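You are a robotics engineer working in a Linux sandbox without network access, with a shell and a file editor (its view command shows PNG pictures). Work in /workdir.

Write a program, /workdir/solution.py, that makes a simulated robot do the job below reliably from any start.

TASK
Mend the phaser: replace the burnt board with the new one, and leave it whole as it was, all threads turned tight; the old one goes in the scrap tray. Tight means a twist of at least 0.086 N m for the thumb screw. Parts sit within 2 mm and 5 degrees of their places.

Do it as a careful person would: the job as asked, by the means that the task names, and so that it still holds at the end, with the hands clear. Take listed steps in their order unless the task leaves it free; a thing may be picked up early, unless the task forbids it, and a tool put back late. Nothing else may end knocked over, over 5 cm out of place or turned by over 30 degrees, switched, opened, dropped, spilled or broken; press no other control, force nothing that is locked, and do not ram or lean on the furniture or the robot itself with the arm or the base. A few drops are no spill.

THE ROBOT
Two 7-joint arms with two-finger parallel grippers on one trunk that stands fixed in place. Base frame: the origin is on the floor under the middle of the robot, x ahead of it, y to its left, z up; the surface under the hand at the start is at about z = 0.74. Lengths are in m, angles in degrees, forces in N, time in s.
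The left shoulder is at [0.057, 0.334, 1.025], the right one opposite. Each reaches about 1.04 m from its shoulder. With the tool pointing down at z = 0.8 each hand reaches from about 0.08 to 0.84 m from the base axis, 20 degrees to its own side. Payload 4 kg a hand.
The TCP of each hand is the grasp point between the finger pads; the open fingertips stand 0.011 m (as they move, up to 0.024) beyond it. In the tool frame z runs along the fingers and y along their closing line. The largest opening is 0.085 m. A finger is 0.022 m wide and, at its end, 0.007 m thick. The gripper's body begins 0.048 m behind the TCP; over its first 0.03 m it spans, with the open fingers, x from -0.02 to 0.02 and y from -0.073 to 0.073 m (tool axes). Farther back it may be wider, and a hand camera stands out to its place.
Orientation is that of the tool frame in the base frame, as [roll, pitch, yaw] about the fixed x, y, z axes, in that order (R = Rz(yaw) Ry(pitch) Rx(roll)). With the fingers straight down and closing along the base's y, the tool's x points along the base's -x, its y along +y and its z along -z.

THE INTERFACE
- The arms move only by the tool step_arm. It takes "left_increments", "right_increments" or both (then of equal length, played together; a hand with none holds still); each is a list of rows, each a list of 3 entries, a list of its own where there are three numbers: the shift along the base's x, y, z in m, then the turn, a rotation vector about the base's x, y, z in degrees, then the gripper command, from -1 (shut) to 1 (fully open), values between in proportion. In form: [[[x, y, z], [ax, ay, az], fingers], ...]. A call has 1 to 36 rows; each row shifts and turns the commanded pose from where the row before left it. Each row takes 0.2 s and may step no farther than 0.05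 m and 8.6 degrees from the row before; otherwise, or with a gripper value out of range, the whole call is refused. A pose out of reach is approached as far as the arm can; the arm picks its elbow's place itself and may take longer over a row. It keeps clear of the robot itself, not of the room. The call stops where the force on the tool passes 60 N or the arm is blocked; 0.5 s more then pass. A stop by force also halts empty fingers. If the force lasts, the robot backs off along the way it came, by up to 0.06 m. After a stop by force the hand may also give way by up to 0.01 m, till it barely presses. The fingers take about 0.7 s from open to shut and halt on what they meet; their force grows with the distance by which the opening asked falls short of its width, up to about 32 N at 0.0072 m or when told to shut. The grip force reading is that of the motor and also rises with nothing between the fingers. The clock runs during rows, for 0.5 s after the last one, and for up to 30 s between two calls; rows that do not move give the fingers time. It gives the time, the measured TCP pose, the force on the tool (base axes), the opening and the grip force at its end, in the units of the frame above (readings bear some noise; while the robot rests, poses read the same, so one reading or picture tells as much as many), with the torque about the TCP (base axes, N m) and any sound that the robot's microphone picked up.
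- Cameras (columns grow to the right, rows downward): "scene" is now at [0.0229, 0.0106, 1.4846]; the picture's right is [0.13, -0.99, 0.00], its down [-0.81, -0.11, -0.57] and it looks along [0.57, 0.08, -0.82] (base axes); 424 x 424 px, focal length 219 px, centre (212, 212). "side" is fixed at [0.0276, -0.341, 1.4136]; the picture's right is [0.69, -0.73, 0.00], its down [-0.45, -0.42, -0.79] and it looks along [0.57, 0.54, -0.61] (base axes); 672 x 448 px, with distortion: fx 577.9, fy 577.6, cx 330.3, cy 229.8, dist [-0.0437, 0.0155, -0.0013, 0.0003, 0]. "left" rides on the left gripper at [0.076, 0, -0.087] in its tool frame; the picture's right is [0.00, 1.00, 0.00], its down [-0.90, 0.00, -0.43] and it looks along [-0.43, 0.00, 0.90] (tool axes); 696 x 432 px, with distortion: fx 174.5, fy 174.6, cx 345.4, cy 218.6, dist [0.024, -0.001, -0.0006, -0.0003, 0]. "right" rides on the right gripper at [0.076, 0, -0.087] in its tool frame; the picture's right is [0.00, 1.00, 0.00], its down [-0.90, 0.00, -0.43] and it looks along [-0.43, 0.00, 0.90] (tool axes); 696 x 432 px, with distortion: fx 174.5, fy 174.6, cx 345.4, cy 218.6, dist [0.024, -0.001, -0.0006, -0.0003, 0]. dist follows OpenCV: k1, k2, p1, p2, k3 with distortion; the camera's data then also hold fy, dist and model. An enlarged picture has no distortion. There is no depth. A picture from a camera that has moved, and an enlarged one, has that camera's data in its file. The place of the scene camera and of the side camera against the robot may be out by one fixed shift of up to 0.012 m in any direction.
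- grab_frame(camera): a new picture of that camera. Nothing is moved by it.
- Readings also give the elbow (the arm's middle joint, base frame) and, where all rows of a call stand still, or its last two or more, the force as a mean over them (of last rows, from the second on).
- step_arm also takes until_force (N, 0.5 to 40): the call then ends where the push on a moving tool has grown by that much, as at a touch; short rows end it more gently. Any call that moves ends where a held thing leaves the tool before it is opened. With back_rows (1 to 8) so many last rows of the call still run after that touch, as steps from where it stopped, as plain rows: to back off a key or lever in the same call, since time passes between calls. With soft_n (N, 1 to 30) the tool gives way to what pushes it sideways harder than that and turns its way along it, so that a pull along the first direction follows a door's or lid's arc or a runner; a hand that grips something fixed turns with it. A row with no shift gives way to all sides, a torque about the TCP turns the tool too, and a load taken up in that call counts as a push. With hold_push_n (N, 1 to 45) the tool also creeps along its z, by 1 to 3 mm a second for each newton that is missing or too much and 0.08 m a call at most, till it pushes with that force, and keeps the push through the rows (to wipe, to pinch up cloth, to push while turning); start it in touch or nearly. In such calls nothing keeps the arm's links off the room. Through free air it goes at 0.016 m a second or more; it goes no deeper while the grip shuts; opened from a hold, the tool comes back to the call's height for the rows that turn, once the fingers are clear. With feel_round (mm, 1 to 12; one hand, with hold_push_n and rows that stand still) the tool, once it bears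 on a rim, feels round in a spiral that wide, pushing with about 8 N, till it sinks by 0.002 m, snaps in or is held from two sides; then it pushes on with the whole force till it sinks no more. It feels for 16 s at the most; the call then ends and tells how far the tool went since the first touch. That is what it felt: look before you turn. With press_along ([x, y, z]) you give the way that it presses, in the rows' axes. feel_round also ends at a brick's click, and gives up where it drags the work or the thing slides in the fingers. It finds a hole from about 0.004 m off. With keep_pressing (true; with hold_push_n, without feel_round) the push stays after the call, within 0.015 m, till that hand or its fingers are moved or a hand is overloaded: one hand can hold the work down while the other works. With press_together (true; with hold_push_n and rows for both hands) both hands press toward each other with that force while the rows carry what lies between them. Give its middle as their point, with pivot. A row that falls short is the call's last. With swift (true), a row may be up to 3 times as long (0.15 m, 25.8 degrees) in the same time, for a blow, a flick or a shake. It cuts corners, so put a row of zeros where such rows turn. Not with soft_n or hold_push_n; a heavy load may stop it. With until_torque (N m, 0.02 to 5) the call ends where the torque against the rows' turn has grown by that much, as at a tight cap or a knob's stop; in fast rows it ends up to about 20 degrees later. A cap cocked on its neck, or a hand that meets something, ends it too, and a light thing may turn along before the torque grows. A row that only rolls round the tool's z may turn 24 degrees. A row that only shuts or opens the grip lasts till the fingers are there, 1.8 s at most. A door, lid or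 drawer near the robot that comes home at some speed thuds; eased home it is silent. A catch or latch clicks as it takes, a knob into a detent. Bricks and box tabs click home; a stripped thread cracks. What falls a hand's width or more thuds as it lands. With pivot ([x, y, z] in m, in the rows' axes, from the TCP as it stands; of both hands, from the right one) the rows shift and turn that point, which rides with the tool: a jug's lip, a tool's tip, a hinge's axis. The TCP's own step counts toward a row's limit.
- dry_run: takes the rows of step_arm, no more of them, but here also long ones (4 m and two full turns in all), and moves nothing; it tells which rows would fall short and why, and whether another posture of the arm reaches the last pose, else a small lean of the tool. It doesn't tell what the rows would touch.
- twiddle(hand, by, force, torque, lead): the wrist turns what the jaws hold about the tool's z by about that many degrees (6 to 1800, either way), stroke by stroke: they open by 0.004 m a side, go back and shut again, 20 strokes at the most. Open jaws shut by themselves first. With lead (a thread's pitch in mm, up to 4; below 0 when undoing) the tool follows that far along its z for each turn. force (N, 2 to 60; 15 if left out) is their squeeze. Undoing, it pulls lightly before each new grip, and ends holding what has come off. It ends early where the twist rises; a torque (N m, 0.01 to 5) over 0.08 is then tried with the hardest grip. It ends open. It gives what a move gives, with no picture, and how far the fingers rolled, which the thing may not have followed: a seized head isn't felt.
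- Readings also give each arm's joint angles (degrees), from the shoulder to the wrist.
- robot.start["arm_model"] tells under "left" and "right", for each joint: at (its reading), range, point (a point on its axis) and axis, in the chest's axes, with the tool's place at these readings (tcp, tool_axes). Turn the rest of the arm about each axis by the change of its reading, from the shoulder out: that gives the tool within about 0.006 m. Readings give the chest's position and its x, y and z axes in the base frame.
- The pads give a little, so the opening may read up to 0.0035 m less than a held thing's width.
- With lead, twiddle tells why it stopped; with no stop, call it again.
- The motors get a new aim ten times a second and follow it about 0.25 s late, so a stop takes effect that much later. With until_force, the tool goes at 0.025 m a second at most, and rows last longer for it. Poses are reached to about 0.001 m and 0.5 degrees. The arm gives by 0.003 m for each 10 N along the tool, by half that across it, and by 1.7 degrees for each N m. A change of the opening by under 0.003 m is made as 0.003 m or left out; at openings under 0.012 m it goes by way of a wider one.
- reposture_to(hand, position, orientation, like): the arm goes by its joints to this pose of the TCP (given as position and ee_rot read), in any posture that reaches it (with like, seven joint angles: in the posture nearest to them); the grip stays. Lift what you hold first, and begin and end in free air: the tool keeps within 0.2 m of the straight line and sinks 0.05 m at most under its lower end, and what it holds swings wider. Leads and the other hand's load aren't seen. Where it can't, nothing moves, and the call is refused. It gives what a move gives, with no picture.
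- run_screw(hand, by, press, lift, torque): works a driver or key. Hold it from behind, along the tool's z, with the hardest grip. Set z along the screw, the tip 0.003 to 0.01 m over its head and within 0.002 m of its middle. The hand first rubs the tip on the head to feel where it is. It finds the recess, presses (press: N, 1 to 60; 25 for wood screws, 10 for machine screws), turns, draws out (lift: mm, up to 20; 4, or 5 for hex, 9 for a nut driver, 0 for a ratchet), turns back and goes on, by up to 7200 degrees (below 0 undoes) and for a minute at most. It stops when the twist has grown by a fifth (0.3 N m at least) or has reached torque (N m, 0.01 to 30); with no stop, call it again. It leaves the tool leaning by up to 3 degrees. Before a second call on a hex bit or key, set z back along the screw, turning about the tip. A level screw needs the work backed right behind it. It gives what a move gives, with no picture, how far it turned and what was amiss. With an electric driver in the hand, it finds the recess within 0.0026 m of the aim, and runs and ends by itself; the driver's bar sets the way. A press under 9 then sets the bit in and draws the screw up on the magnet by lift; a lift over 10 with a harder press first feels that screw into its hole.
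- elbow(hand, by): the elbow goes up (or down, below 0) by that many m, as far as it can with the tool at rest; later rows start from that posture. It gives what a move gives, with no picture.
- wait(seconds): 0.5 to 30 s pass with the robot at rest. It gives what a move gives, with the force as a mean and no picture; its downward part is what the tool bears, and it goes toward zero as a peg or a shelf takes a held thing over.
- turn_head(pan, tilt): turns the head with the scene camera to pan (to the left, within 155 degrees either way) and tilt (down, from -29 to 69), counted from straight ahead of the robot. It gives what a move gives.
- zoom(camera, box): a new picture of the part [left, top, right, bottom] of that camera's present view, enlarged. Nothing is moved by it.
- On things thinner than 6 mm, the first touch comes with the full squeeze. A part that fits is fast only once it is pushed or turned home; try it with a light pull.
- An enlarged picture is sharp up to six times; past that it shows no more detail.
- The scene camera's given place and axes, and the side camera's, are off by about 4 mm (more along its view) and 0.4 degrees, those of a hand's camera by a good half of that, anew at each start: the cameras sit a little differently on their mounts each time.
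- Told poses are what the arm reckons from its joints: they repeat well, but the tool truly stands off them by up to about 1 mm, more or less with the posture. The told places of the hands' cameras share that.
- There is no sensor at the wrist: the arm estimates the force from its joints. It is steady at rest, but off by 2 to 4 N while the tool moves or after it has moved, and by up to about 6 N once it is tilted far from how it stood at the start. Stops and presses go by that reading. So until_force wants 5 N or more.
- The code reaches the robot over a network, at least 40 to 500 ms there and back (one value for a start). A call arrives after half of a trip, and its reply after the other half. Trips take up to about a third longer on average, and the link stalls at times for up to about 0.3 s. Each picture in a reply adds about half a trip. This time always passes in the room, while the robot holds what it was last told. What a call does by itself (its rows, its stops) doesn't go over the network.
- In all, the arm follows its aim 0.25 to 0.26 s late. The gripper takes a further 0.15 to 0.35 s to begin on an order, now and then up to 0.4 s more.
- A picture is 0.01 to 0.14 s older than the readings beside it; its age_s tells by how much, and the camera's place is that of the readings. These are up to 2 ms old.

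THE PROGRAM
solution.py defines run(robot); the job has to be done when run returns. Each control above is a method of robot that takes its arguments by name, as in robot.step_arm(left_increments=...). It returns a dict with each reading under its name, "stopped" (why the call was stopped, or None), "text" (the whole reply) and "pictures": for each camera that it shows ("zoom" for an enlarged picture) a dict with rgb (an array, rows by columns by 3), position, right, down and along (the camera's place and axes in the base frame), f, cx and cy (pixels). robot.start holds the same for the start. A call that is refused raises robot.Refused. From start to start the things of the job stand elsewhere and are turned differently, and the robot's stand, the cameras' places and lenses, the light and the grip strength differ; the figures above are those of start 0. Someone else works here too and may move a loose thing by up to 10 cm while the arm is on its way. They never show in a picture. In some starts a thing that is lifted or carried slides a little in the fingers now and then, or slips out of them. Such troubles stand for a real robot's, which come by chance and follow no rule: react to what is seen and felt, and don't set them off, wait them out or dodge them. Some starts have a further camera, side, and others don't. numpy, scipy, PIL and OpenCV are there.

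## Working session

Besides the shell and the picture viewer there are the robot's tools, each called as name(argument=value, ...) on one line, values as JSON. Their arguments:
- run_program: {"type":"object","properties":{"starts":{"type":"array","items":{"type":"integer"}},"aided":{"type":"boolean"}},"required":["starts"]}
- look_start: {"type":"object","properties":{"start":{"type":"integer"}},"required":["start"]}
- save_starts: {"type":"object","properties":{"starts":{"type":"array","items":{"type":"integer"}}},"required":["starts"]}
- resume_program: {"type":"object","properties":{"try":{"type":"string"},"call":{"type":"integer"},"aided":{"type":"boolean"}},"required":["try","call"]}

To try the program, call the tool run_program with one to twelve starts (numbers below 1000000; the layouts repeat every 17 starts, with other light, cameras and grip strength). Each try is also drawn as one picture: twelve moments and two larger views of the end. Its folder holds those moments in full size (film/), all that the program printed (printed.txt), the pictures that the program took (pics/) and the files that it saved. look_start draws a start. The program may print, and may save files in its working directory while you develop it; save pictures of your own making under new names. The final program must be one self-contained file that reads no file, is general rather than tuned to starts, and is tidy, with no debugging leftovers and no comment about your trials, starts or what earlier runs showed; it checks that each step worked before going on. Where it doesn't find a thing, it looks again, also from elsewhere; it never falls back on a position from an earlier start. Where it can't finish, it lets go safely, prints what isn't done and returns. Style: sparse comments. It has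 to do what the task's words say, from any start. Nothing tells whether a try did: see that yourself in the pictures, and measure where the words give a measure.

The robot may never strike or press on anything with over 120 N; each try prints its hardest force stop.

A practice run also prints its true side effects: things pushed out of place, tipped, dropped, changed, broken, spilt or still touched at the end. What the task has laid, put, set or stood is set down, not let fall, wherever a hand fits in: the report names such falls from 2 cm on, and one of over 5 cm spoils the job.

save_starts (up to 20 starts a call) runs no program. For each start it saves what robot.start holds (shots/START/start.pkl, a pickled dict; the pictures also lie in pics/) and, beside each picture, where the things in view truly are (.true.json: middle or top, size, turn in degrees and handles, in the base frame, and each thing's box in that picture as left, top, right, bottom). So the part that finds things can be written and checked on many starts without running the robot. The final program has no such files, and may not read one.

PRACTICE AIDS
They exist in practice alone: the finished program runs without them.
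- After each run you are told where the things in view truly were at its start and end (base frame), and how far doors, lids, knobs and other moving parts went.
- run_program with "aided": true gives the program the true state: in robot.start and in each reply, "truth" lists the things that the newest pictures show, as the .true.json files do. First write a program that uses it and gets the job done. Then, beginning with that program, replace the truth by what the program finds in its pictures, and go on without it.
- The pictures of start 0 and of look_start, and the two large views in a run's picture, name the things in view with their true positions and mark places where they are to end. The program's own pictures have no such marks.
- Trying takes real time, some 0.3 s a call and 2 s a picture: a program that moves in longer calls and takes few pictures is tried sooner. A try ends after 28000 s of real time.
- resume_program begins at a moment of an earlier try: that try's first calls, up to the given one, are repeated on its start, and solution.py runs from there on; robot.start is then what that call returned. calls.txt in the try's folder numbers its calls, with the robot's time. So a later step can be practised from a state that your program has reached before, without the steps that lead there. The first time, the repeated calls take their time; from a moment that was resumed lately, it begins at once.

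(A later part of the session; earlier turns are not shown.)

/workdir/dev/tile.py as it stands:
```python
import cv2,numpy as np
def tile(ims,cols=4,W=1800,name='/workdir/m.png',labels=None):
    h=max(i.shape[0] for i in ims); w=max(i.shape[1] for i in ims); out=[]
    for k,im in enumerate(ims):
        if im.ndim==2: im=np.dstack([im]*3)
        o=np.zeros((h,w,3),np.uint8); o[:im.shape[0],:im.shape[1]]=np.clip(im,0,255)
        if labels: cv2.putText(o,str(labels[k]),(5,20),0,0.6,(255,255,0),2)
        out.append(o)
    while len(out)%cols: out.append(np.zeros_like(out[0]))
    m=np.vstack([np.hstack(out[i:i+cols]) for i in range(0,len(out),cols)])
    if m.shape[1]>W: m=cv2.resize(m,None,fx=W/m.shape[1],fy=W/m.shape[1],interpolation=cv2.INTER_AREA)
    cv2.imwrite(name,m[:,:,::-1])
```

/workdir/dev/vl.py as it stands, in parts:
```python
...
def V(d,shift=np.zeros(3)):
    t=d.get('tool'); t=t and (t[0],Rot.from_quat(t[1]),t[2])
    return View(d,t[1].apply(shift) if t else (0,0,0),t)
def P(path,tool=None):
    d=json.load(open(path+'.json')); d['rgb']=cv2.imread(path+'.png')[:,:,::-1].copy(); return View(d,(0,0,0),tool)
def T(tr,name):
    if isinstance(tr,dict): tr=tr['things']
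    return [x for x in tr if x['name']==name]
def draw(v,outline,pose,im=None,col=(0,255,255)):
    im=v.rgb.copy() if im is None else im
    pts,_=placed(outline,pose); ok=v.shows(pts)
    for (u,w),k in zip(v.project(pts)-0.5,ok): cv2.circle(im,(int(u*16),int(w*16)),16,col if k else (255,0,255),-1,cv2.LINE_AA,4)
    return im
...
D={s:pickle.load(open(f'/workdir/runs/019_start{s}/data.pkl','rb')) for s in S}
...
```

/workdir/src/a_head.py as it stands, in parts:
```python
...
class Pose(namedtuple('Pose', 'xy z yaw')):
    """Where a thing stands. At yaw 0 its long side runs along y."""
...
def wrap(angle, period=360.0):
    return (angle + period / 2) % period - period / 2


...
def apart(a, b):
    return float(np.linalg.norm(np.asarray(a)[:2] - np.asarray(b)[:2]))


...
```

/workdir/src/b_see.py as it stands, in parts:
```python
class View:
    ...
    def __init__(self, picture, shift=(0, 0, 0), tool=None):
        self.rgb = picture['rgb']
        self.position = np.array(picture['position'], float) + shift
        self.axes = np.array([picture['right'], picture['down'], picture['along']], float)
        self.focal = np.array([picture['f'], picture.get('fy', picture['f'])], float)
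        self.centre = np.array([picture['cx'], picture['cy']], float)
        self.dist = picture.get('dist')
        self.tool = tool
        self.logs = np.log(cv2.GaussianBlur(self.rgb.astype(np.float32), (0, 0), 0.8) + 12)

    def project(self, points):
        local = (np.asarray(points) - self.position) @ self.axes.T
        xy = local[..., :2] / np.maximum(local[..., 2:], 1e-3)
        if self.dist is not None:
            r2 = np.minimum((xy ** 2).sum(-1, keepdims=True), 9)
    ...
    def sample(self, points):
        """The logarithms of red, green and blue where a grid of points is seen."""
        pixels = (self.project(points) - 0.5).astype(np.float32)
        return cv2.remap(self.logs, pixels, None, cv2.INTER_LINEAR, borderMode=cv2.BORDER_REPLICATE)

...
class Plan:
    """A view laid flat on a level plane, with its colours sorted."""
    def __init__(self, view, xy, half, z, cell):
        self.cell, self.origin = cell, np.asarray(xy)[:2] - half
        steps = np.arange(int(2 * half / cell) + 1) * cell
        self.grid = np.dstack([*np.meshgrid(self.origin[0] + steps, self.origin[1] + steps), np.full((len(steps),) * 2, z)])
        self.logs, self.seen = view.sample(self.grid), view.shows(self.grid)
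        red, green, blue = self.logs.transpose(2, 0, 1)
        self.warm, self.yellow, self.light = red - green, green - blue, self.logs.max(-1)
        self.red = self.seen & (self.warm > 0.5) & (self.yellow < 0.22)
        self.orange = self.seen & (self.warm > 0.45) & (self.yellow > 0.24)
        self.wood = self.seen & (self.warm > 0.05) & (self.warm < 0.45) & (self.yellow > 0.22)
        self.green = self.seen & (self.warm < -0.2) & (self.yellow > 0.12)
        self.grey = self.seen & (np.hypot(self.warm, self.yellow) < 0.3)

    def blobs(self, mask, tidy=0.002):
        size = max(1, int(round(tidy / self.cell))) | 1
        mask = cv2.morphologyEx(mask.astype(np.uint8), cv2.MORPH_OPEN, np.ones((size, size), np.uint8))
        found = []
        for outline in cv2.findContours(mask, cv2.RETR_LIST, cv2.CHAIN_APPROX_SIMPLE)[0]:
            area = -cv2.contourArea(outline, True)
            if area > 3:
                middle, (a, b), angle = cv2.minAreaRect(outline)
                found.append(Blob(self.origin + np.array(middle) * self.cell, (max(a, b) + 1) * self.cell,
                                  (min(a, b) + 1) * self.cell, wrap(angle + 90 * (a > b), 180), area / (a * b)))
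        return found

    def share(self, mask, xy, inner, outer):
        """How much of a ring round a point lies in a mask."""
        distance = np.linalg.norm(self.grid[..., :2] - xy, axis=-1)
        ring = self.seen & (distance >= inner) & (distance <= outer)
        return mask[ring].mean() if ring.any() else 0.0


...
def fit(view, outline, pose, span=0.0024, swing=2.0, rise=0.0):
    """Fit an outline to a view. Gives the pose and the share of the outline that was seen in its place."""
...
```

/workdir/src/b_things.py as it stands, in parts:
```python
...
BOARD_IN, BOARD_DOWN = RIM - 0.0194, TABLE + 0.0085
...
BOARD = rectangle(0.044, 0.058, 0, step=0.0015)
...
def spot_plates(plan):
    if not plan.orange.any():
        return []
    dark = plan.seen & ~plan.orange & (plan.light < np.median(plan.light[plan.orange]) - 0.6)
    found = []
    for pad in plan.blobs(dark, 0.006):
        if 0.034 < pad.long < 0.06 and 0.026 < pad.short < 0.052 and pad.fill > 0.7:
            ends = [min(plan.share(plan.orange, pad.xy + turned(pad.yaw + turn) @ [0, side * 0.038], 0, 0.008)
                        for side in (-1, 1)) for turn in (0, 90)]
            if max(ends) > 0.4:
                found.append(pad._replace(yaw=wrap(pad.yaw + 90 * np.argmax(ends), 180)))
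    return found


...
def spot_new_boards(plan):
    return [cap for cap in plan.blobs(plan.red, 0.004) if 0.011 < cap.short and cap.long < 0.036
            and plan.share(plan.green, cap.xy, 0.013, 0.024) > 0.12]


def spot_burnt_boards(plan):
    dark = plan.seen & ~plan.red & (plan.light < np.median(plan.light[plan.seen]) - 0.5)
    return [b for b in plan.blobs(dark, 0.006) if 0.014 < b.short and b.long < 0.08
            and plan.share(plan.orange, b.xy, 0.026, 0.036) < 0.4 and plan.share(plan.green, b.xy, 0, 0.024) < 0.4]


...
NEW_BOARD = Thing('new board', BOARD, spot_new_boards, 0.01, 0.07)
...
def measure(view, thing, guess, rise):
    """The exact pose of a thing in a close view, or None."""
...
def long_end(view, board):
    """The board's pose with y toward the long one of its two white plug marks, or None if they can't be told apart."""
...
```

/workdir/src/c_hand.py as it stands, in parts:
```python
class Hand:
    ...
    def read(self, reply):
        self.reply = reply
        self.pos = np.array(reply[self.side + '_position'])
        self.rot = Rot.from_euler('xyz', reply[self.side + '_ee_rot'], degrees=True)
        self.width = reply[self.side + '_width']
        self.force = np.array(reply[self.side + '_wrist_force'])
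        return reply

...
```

```bash
cd /workdir && python - <<'E' 2>&1 | grep -v -i warn
exec(open('dev/vl.py').read())
def col(v,p):
    l=v.sample(np.array(p,float).reshape(1,-1,3))[0].mean(0); return '%5.2f %5.2f %4.1f'%(l[0]-l[1],l[1]-l[2],l.max())
for s in S:
    d=D[s]; c=np.array(T(d['truth'],'back plate')[0]['centre']); c[2]=0.8115
    v=V(d['ped180']); w=V(d['ped_w']); t=V(d['tray']); b=V(d['blk'])
    print(s,'or',col(v,c+[0,0.033,0]),'|',col(v,c+[0,-0.033,0]),'|',col(w,c+[0,-0.033,0]),'| pad',col(v,c+[0,0,0.009]),'| tab',col(b,c+[-.045-.04,-.17,-.07]),'| tray',col(t,c+[.062,-.183,-.067]),'| wood',col(b,c+[-.045,-.17,-.053]))
ims=[]
for s in S:
    d=D[s]; c=np.array(T(d['truth'],'new board')[0]['centre']); pl=Plan(V(d['scenez']),c,0.06,0.7585,0.0015)
    im=(np.exp(pl.logs)-12).clip(0,255).astype(np.uint8); m=np.dstack([pl.red,pl.green,pl.orange]).astype(np.uint8)*255
    ims.append(cv2.resize(np.hstack([im,m]),None,fx=2.5,fy=2.5,interpolation=0))
tile(ims,4)
E
```

```text
1 or  0.50  0.35  5.1 |  0.60  0.52  5.0 |  0.65  0.68  5.1 | pad  0.02  0.07  3.8 | tab -0.01  0.01  4.7 | tray  0.96  0.12  5.1 | wood  0.24  0.39  5.2
2 or  0.50  0.26  5.2 |  0.62  0.45  5.0 |  0.69  0.66  5.1 | pad  0.07  0.03  3.9 | tab  0.01 -0.02  4.7 | tray  0.94  0.10  5.0 | wood  0.27  0.35  5.2
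3 or  0.52  0.27  5.2 |  0.65  0.51  5.0 |  0.66  0.58  5.1 | pad  0.07  0.02  3.9 | tab  0.01 -0.01  4.6 | tray  0.95  0.10  5.0 | wood  0.27  0.35  5.1
4 or  0.42  0.23  5.0 |  0.53  0.43  4.9 |  0.59  0.63  5.0 | pad -0.05  0.01  3.8 | tab -0.08 -0.06  4.7 | tray  0.86  0.06  4.9 | wood  0.17  0.32  5.1
5 or  0.52  0.33  5.0 |  0.65  0.55  4.9 |  0.71  0.75  4.8 | pad  0.08  0.09  3.8 | tab  0.03  0.05  4.5 | tray  1.02  0.18  4.9 | wood  0.30  0.43  5.1
6 or  0.44  0.25  5.0 |  0.54  0.44  4.8 |  0.60  0.64  4.8 | pad -0.02 -0.01  3.7 | tab -0.08 -0.03  4.7 | tray  0.89  0.06  4.8 | wood  0.18  0.33  5.0
7 or  0.48  0.28  4.9 |  0.55  0.43  4.7 |  0.63  0.71  4.8 | pad  0.00  0.02  3.6 | tab -0.05 -0.02  4.4 | tray  0.96  0.12  4.8 | wood  0.22  0.36  4.9
8 or  0.54  0.33  5.0 |  0.61  0.50  4.9 |  0.68  0.66  5.0 | pad  0.07  0.04  3.8 | tab  0.01  0.00  4.6 | tray  0.96  0.14  4.9 | wood  0.27  0.37  5.1
9 or  0.46  0.27  5.2 |  0.56  0.40  5.0 |  0.62  0.63  5.0 | pad  0.01  0.00  3.9 | tab -0.05 -0.02  4.7 | tray  0.92  0.12  5.0 | wood  0.21  0.36  5.1
10 or  0.42  0.26  5.2 |  0.60  0.53  5.1 |  0.62  0.61  5.1 | pad  0.01  0.06  4.0 | tab -0.04 -0.01  4.8 | tray  0.88  0.10  5.1 | wood  0.20  0.36  5.2
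11 or  0.48  0.29  5.1 |  0.55  0.38  4.9 |  0.63  0.63  5.1 | pad  0.02 -0.01  3.8 | tab -0.04 -0.05  4.7 | tray  0.92  0.09  5.0 | wood  0.21  0.32  5.2
13 or  0.49  0.24  5.2 |  0.57  0.39  5.1 |  0.63  0.62  5.1 | pad -0.01 -0.05  4.0 | tab -0.06 -0.11  4.9 | tray  0.92  0.02  5.0 | wood  0.19  0.27  5.3
```

View /workdir/m.png

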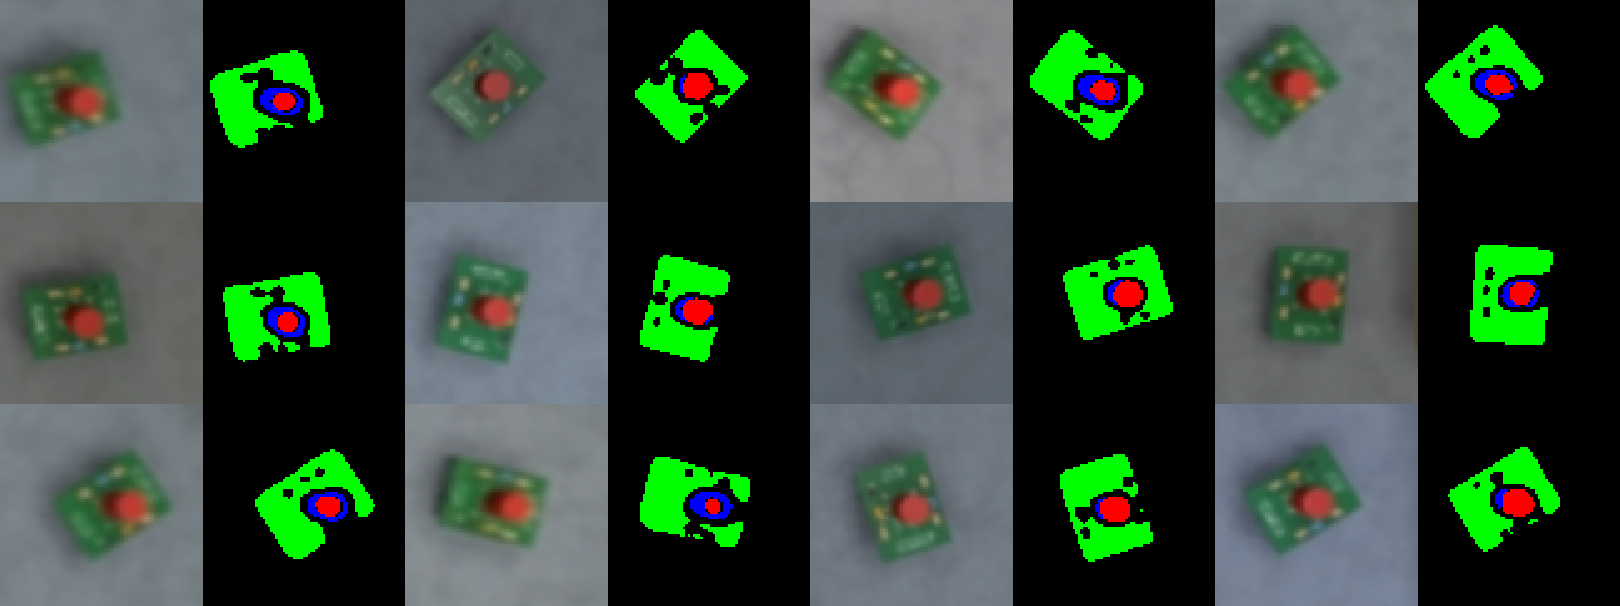

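```bash
cd /workdir && python - <<'E'
s=open('src/b_see.py').read()
s=s.replace('''        self.logs = np.log(cv2.GaussianBlur(self.rgb.astype(np.float32), (0, 0), 0.8) + 12)
''','''        self.logs = np.log(cv2.GaussianBlur(self.rgb.astype(np.float32), (0, 0), 0.8) + 12)
        tints = (self.logs - self.logs[..., 1:2])[::4, ::4].reshape(-1, 3)
        greys = tints[np.abs(tints).max(1) < 0.2]
        if len(greys) > 0.05 * len(tints):
            self.logs -= np.median(greys, axis=0)
''')
a=s.index("        self.red = self.seen"); b=s.index("    def blobs(")
s=s[:a]+'''        self.red = self.seen & (self.warm > 0.37) & (self.yellow < 0.3 * self.warm)
        self.orange = self.seen & (self.warm > 0.37) & ~self.red
        self.wood = self.seen & (self.warm > 0.1) & (self.warm < 0.37) & (self.yellow > 0.2)
        self.green = self.seen & (self.warm < -0.17) & (self.yellow > 0.12)

    def dark(self, size, by=0.5):
        """Patches narrower than a size that are darker than what lies round them."""
        kernel = np.ones((int(size / self.cell) | 1,) * 2, np.uint8)
        return self.seen & (cv2.morphologyEx(self.light, cv2.MORPH_BLACKHAT, kernel) > by)

'''+s[b:]
open('src/b_see.py','w').write(s)
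s=open('src/b_things.py').read()
s=s.replace('''    if not plan.orange.any():
        return []
    dark = plan.seen & ~plan.orange & (plan.light < np.median(plan.light[plan.orange]) - 0.6)
    found = []
    for pad in plan.blobs(dark, 0.006):''','''    found = []
    for pad in plan.blobs(plan.dark(0.05) & ~plan.orange, 0.006):''')
s=s.replace("for cap in plan.blobs(plan.red, 0.004) if 0.011","for cap in plan.blobs(plan.red | plan.orange, 0.004) if 0.012")
s=s.replace('''    dark = plan.seen & ~plan.red & (plan.light < np.median(plan.light[plan.seen]) - 0.5)
    return [b for b in plan.blobs(dark, 0.006)''','''    return [b for b in plan.blobs(plan.dark(0.075, 0.4), 0.006)''')
open('src/b_things.py','w').write(s)
E
python dev/t1.py 2>&1 | grep -v -i warn
cat > dev/t2.py <<'E'
exec(open('dev/vl.py').read())
import time
ims=[]
for s in range(1,13):
    tr=[t for f in glob.glob(f'shots/{s}/pics/*.true.json') for t in json.load(open(f))['things']]; t=T(tr,'new board')[0]
    v=P(f'runs/018_start{s}/pics/013_zoom'); t0=time.time()
    p=measure(v,NEW_BOARD,Pose(np.array(t['centre'][:2]),BOARD_DOWN,0),0.008)
    if p is None: print(s,None); ims.append(v.rgb); continue
    q=long_end(v,p)
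    print(s,(p.xy-t['centre'][:2])*1000,round(p.z,4),q and round(wrap(q.yaw-t['yaw']-90),1),round(fit(v,BOARD,p)[1],2),round(time.time()-t0,2)); ims.append(draw(v,BOARD,p))
for f in ('192','197'):
    v=P(f'runs/013_start0/pics/{f}_zoom'); p=measure(v,NEW_BOARD,Pose(np.array([.582,.253]),BOARD_DOWN,0),0.008); print(p,p and long_end(v,p))
tile(ims,4)
E
python dev/t2.py 2>&1 | grep -v -i warn
```

```text
1 -13.3   0.4 y   0 n1 | -13.4   1.4 y   0 n1 | -14.3   0.4 y   0 n1 | -13.1  -0.1 y  19 n1 1.7
2  -8.5  -9.4 y   0 n2 |  -9.0  -9.4 y   0 n1 |  -8.3 -10.3 y   0 n1 |  -7.5  -9.1 y  45 n1 1.8
3  -7.0  -3.1 y   0 n1 |  -6.2  -0.5 y   0 n2 |  -8.0  -0.8 y   0 n1 |  -8.2  -6.3 y -37 n1 1.5
4 -15.8  -8.7 y   0 n1 | -15.7  -8.1 y   0 n1 | -17.0  -8.6 y   0 n1 | -13.7  -9.6 y  40 n1 1.5
5 -11.8  12.5 y   0 n2 | -11.4  13.2 y   0 n1 | -11.7  14.6 y   0 n1 | -11.2  10.6 y  11 n2 1.6
6 -11.8   3.8 y   0 n1 | -12.0   5.0 y   0 n1 | -13.8   5.4 y   0 n1 |  -7.9   4.4 y  76 n1 1.6
7   5.6  -4.5 y   0 n2 |   7.0  -4.4 y   0 n3 |   6.6  -3.9 y   0 n1 |   6.8  -5.7 y  18 n1 1.7
8  -1.8  -4.3 y   0 n2 |   0.1  -3.1 y   0 n3 |  -1.3  -2.8 y   0 n1 |   0.5  -6.0 y  86 n1 1.7
9  13.2  -0.5 y   0 n1 |  12.4  -0.5 y   0 n1 |  12.8  -1.7 y   0 n1 |  14.5   1.3 y  33 n1 1.2
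10  -0.3   2.8 y   0 n1 |  -1.4   5.6 y   0 n1 |  -2.9   5.2 y   0 n1 |   0.6   0.8 y -14 n1 1.5
11  -1.4   3.8 y   0 n2 |  -0.3   4.5 y   0 n1 |   0.1   3.8 y   0 n1 |   0.3   2.1 y -72 n1 1.7
13  -1.9  -2.3 y   0 n1 |  -4.2  -2.2 y   0 n1 |  -3.5  -2.7 y   0 n1 |  -2.8  -1.3 y  31 n1 1.2
1 NONE |  -1.1   0.6 y  -0 |   2.0  -0.3 y   0 |  -0.5   0.4 y   0 |  -1.3   0.8 y  -0 |   0.6   0.6 y   0 1.4
2 NONE |  -1.8   1.3 y   0 |   1.5   0.2 y   0 |  -1.2   1.0 y   0 |  -2.0   1.2 y   0 |   0.3   1.2 y   0 1.3
3 NONE |   2.8   1.5 y  -0 |  -2.9  -1.0 y   0 |   2.2   1.8 y   0 |   3.0   1.9 y  -0 |   3.3   1.8 y   0 1.3
4 NONE |  -1.6   1.1 y   0 |   3.3  -0.9 y   0 |  -0.9   0.5 y   0 |  -1.7   0.5 y   0 |  -0.0   0.6 y   0 1.2
5 NONE |  -2.5  -1.0 y   0 |   3.0   1.1 y   0 |  -0.8  -1.2 y   0 |  -2.3  -1.1 y   0 |   0.5  -1.1 y   0 1.3
6 NONE |   0.5  -0.5 y   0 |  -0.6  -0.3 y   0 |   1.0  -0.8 y   0 |   0.3  -0.4 y   0 |   2.4  -0.6 y   0 1.3
7 NONE |   1.2   2.7 y  -0 |  -0.7  -3.0 y  -0 |   0.7   2.4 y   0 |   1.0   2.8 y  -0 |   1.5   2.4 y   0 1.4
8 NONE |  -0.8   1.4 y   0 |  -1.1  -0.4 y   0 |   0.8   0.8 y   0 |  -0.8   1.3 y   0 |   1.8   1.5 y   0 1.4
9 NONE |   1.8   2.0 y   0 |  -3.1  -2.0 y  -0 |   3.2   1.4 y   0 |   1.7   1.6 y  -0 |   4.2   2.4 y   0 1.4
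10 NONE |  -0.3  -1.2 y  -0 |   0.4   0.5 y   0 |   0.5  -2.1 y   0 |  -0.7  -1.3 y  -0 |   0.9  -0.9 y   0 1.4
11 NONE |  -0.7   1.6 y   0 |   1.8  -0.6 y   0 |  -0.4   1.3 y   0 |  -0.8   1.6 y   0 |   0.9   1.2 y   0 1.9
13 NONE |   1.7   0.0 y   0 |  -1.4   0.8 y   0 |   0.0  -0.4 y   0 |   1.2  -0.4 y   0 |   0.9  -0.3 y   0 1.7
1 [-0.2  -0.57] 0.7496 -0.0 0.81 0.28
Traceback (most recent call last):
  File "/workdir/dev/t2.py", line 6, in <module>
    v=P(f'runs/018_start{s}/pics/013_zoom'); t0=time.time()
  File "<string>", line 10, in P
FileNotFoundError: [Errno 2] No such file or directory: 'runs/018_start2/pics/013_zoom.json'
```

```bash
cd /workdir && sed -i "s|v=P(f'runs/018_start{s}/pics/013_zoom')|v=P(sorted(glob.glob(f'runs/018_start{s}/pics/*_zoom.png'))[1][:-4])|" dev/t2.py && python dev/t2.py 2>&1 | grep -v -i warn; python - <<'E' 2>&1 | grep -v -i warn
exec(open('dev/vl.py').read())
ims=[]
for s in (1,7):
    d=D[s]; c=np.array(T(d['truth'],'back plate')[0]['centre']); v=V(d['ped_w']); pl=Plan(v,c,0.12,0.8185,0.0008)
    im=(np.exp(pl.logs)-12).clip(0,255).astype(np.uint8); m=np.dstack([pl.dark(0.05),pl.wood,pl.orange]).astype(np.uint8)*255
    print([(b.long,b.short,b.fill) for b in pl.blobs(pl.dark(0.05)&~pl.orange,0.006) if apart(b.xy,c)<0.02], pl.share(pl.wood,c[:2],0.06,0.1))
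    ims+=[im,m]
tile(ims,4)
E
```

```text
1 [-0.2  -0.57] 0.7496 -0.0 0.81 0.3
2 [ 0.64 -0.06] 0.7493 0.3 0.81 0.27
3 [3.37 0.99] 0.7462 0.2 0.88 0.26
4 [ 4.21 -4.22] 0.7482 -0.3 0.82 0.29
5 [-1.18 -4.01] 0.7487 0.6 0.76 0.28
6 [-1.94  2.56] 0.7485 0.3 0.81 0.28
7 [ 2.9  -1.95] 0.7458 0.2 0.82 0.27
8 [0.58 2.27] 0.7517 -0.1 0.81 0.3
9 [0.2  0.77] 0.7479 -0.5 0.78 0.28
10 [-0.86  1.84] 0.748 -0.2 0.94 0.24
11 [-0.77 -3.23] 0.7504 -0.1 0.85 0.23
12 [0.6  0.85] 0.7524 0.6 0.72 0.23
Pose(xy=array([0.58, 0.25]), z=np.float64(0.7492840431297151), yaw=np.float64(33.36728666252891)) Pose(xy=array([0.58, 0.25]), z=np.float64(0.7492840431297151), yaw=np.float64(-146.6327133374711))
Pose(xy=array([0.58, 0.25]), z=np.float64(0.7494093490772463), yaw=np.float64(33.30132950143526)) Pose(xy=array([0.58, 0.25]), z=np.float64(0.7494093490772463), yaw=np.float64(-146.69867049856475))
[(0.041600000000000005, 0.0328, 0.9661764705882353)] 0.11447823082239116
[(0.0408, 0.0328, 0.991)] 0.10659264399722415
```

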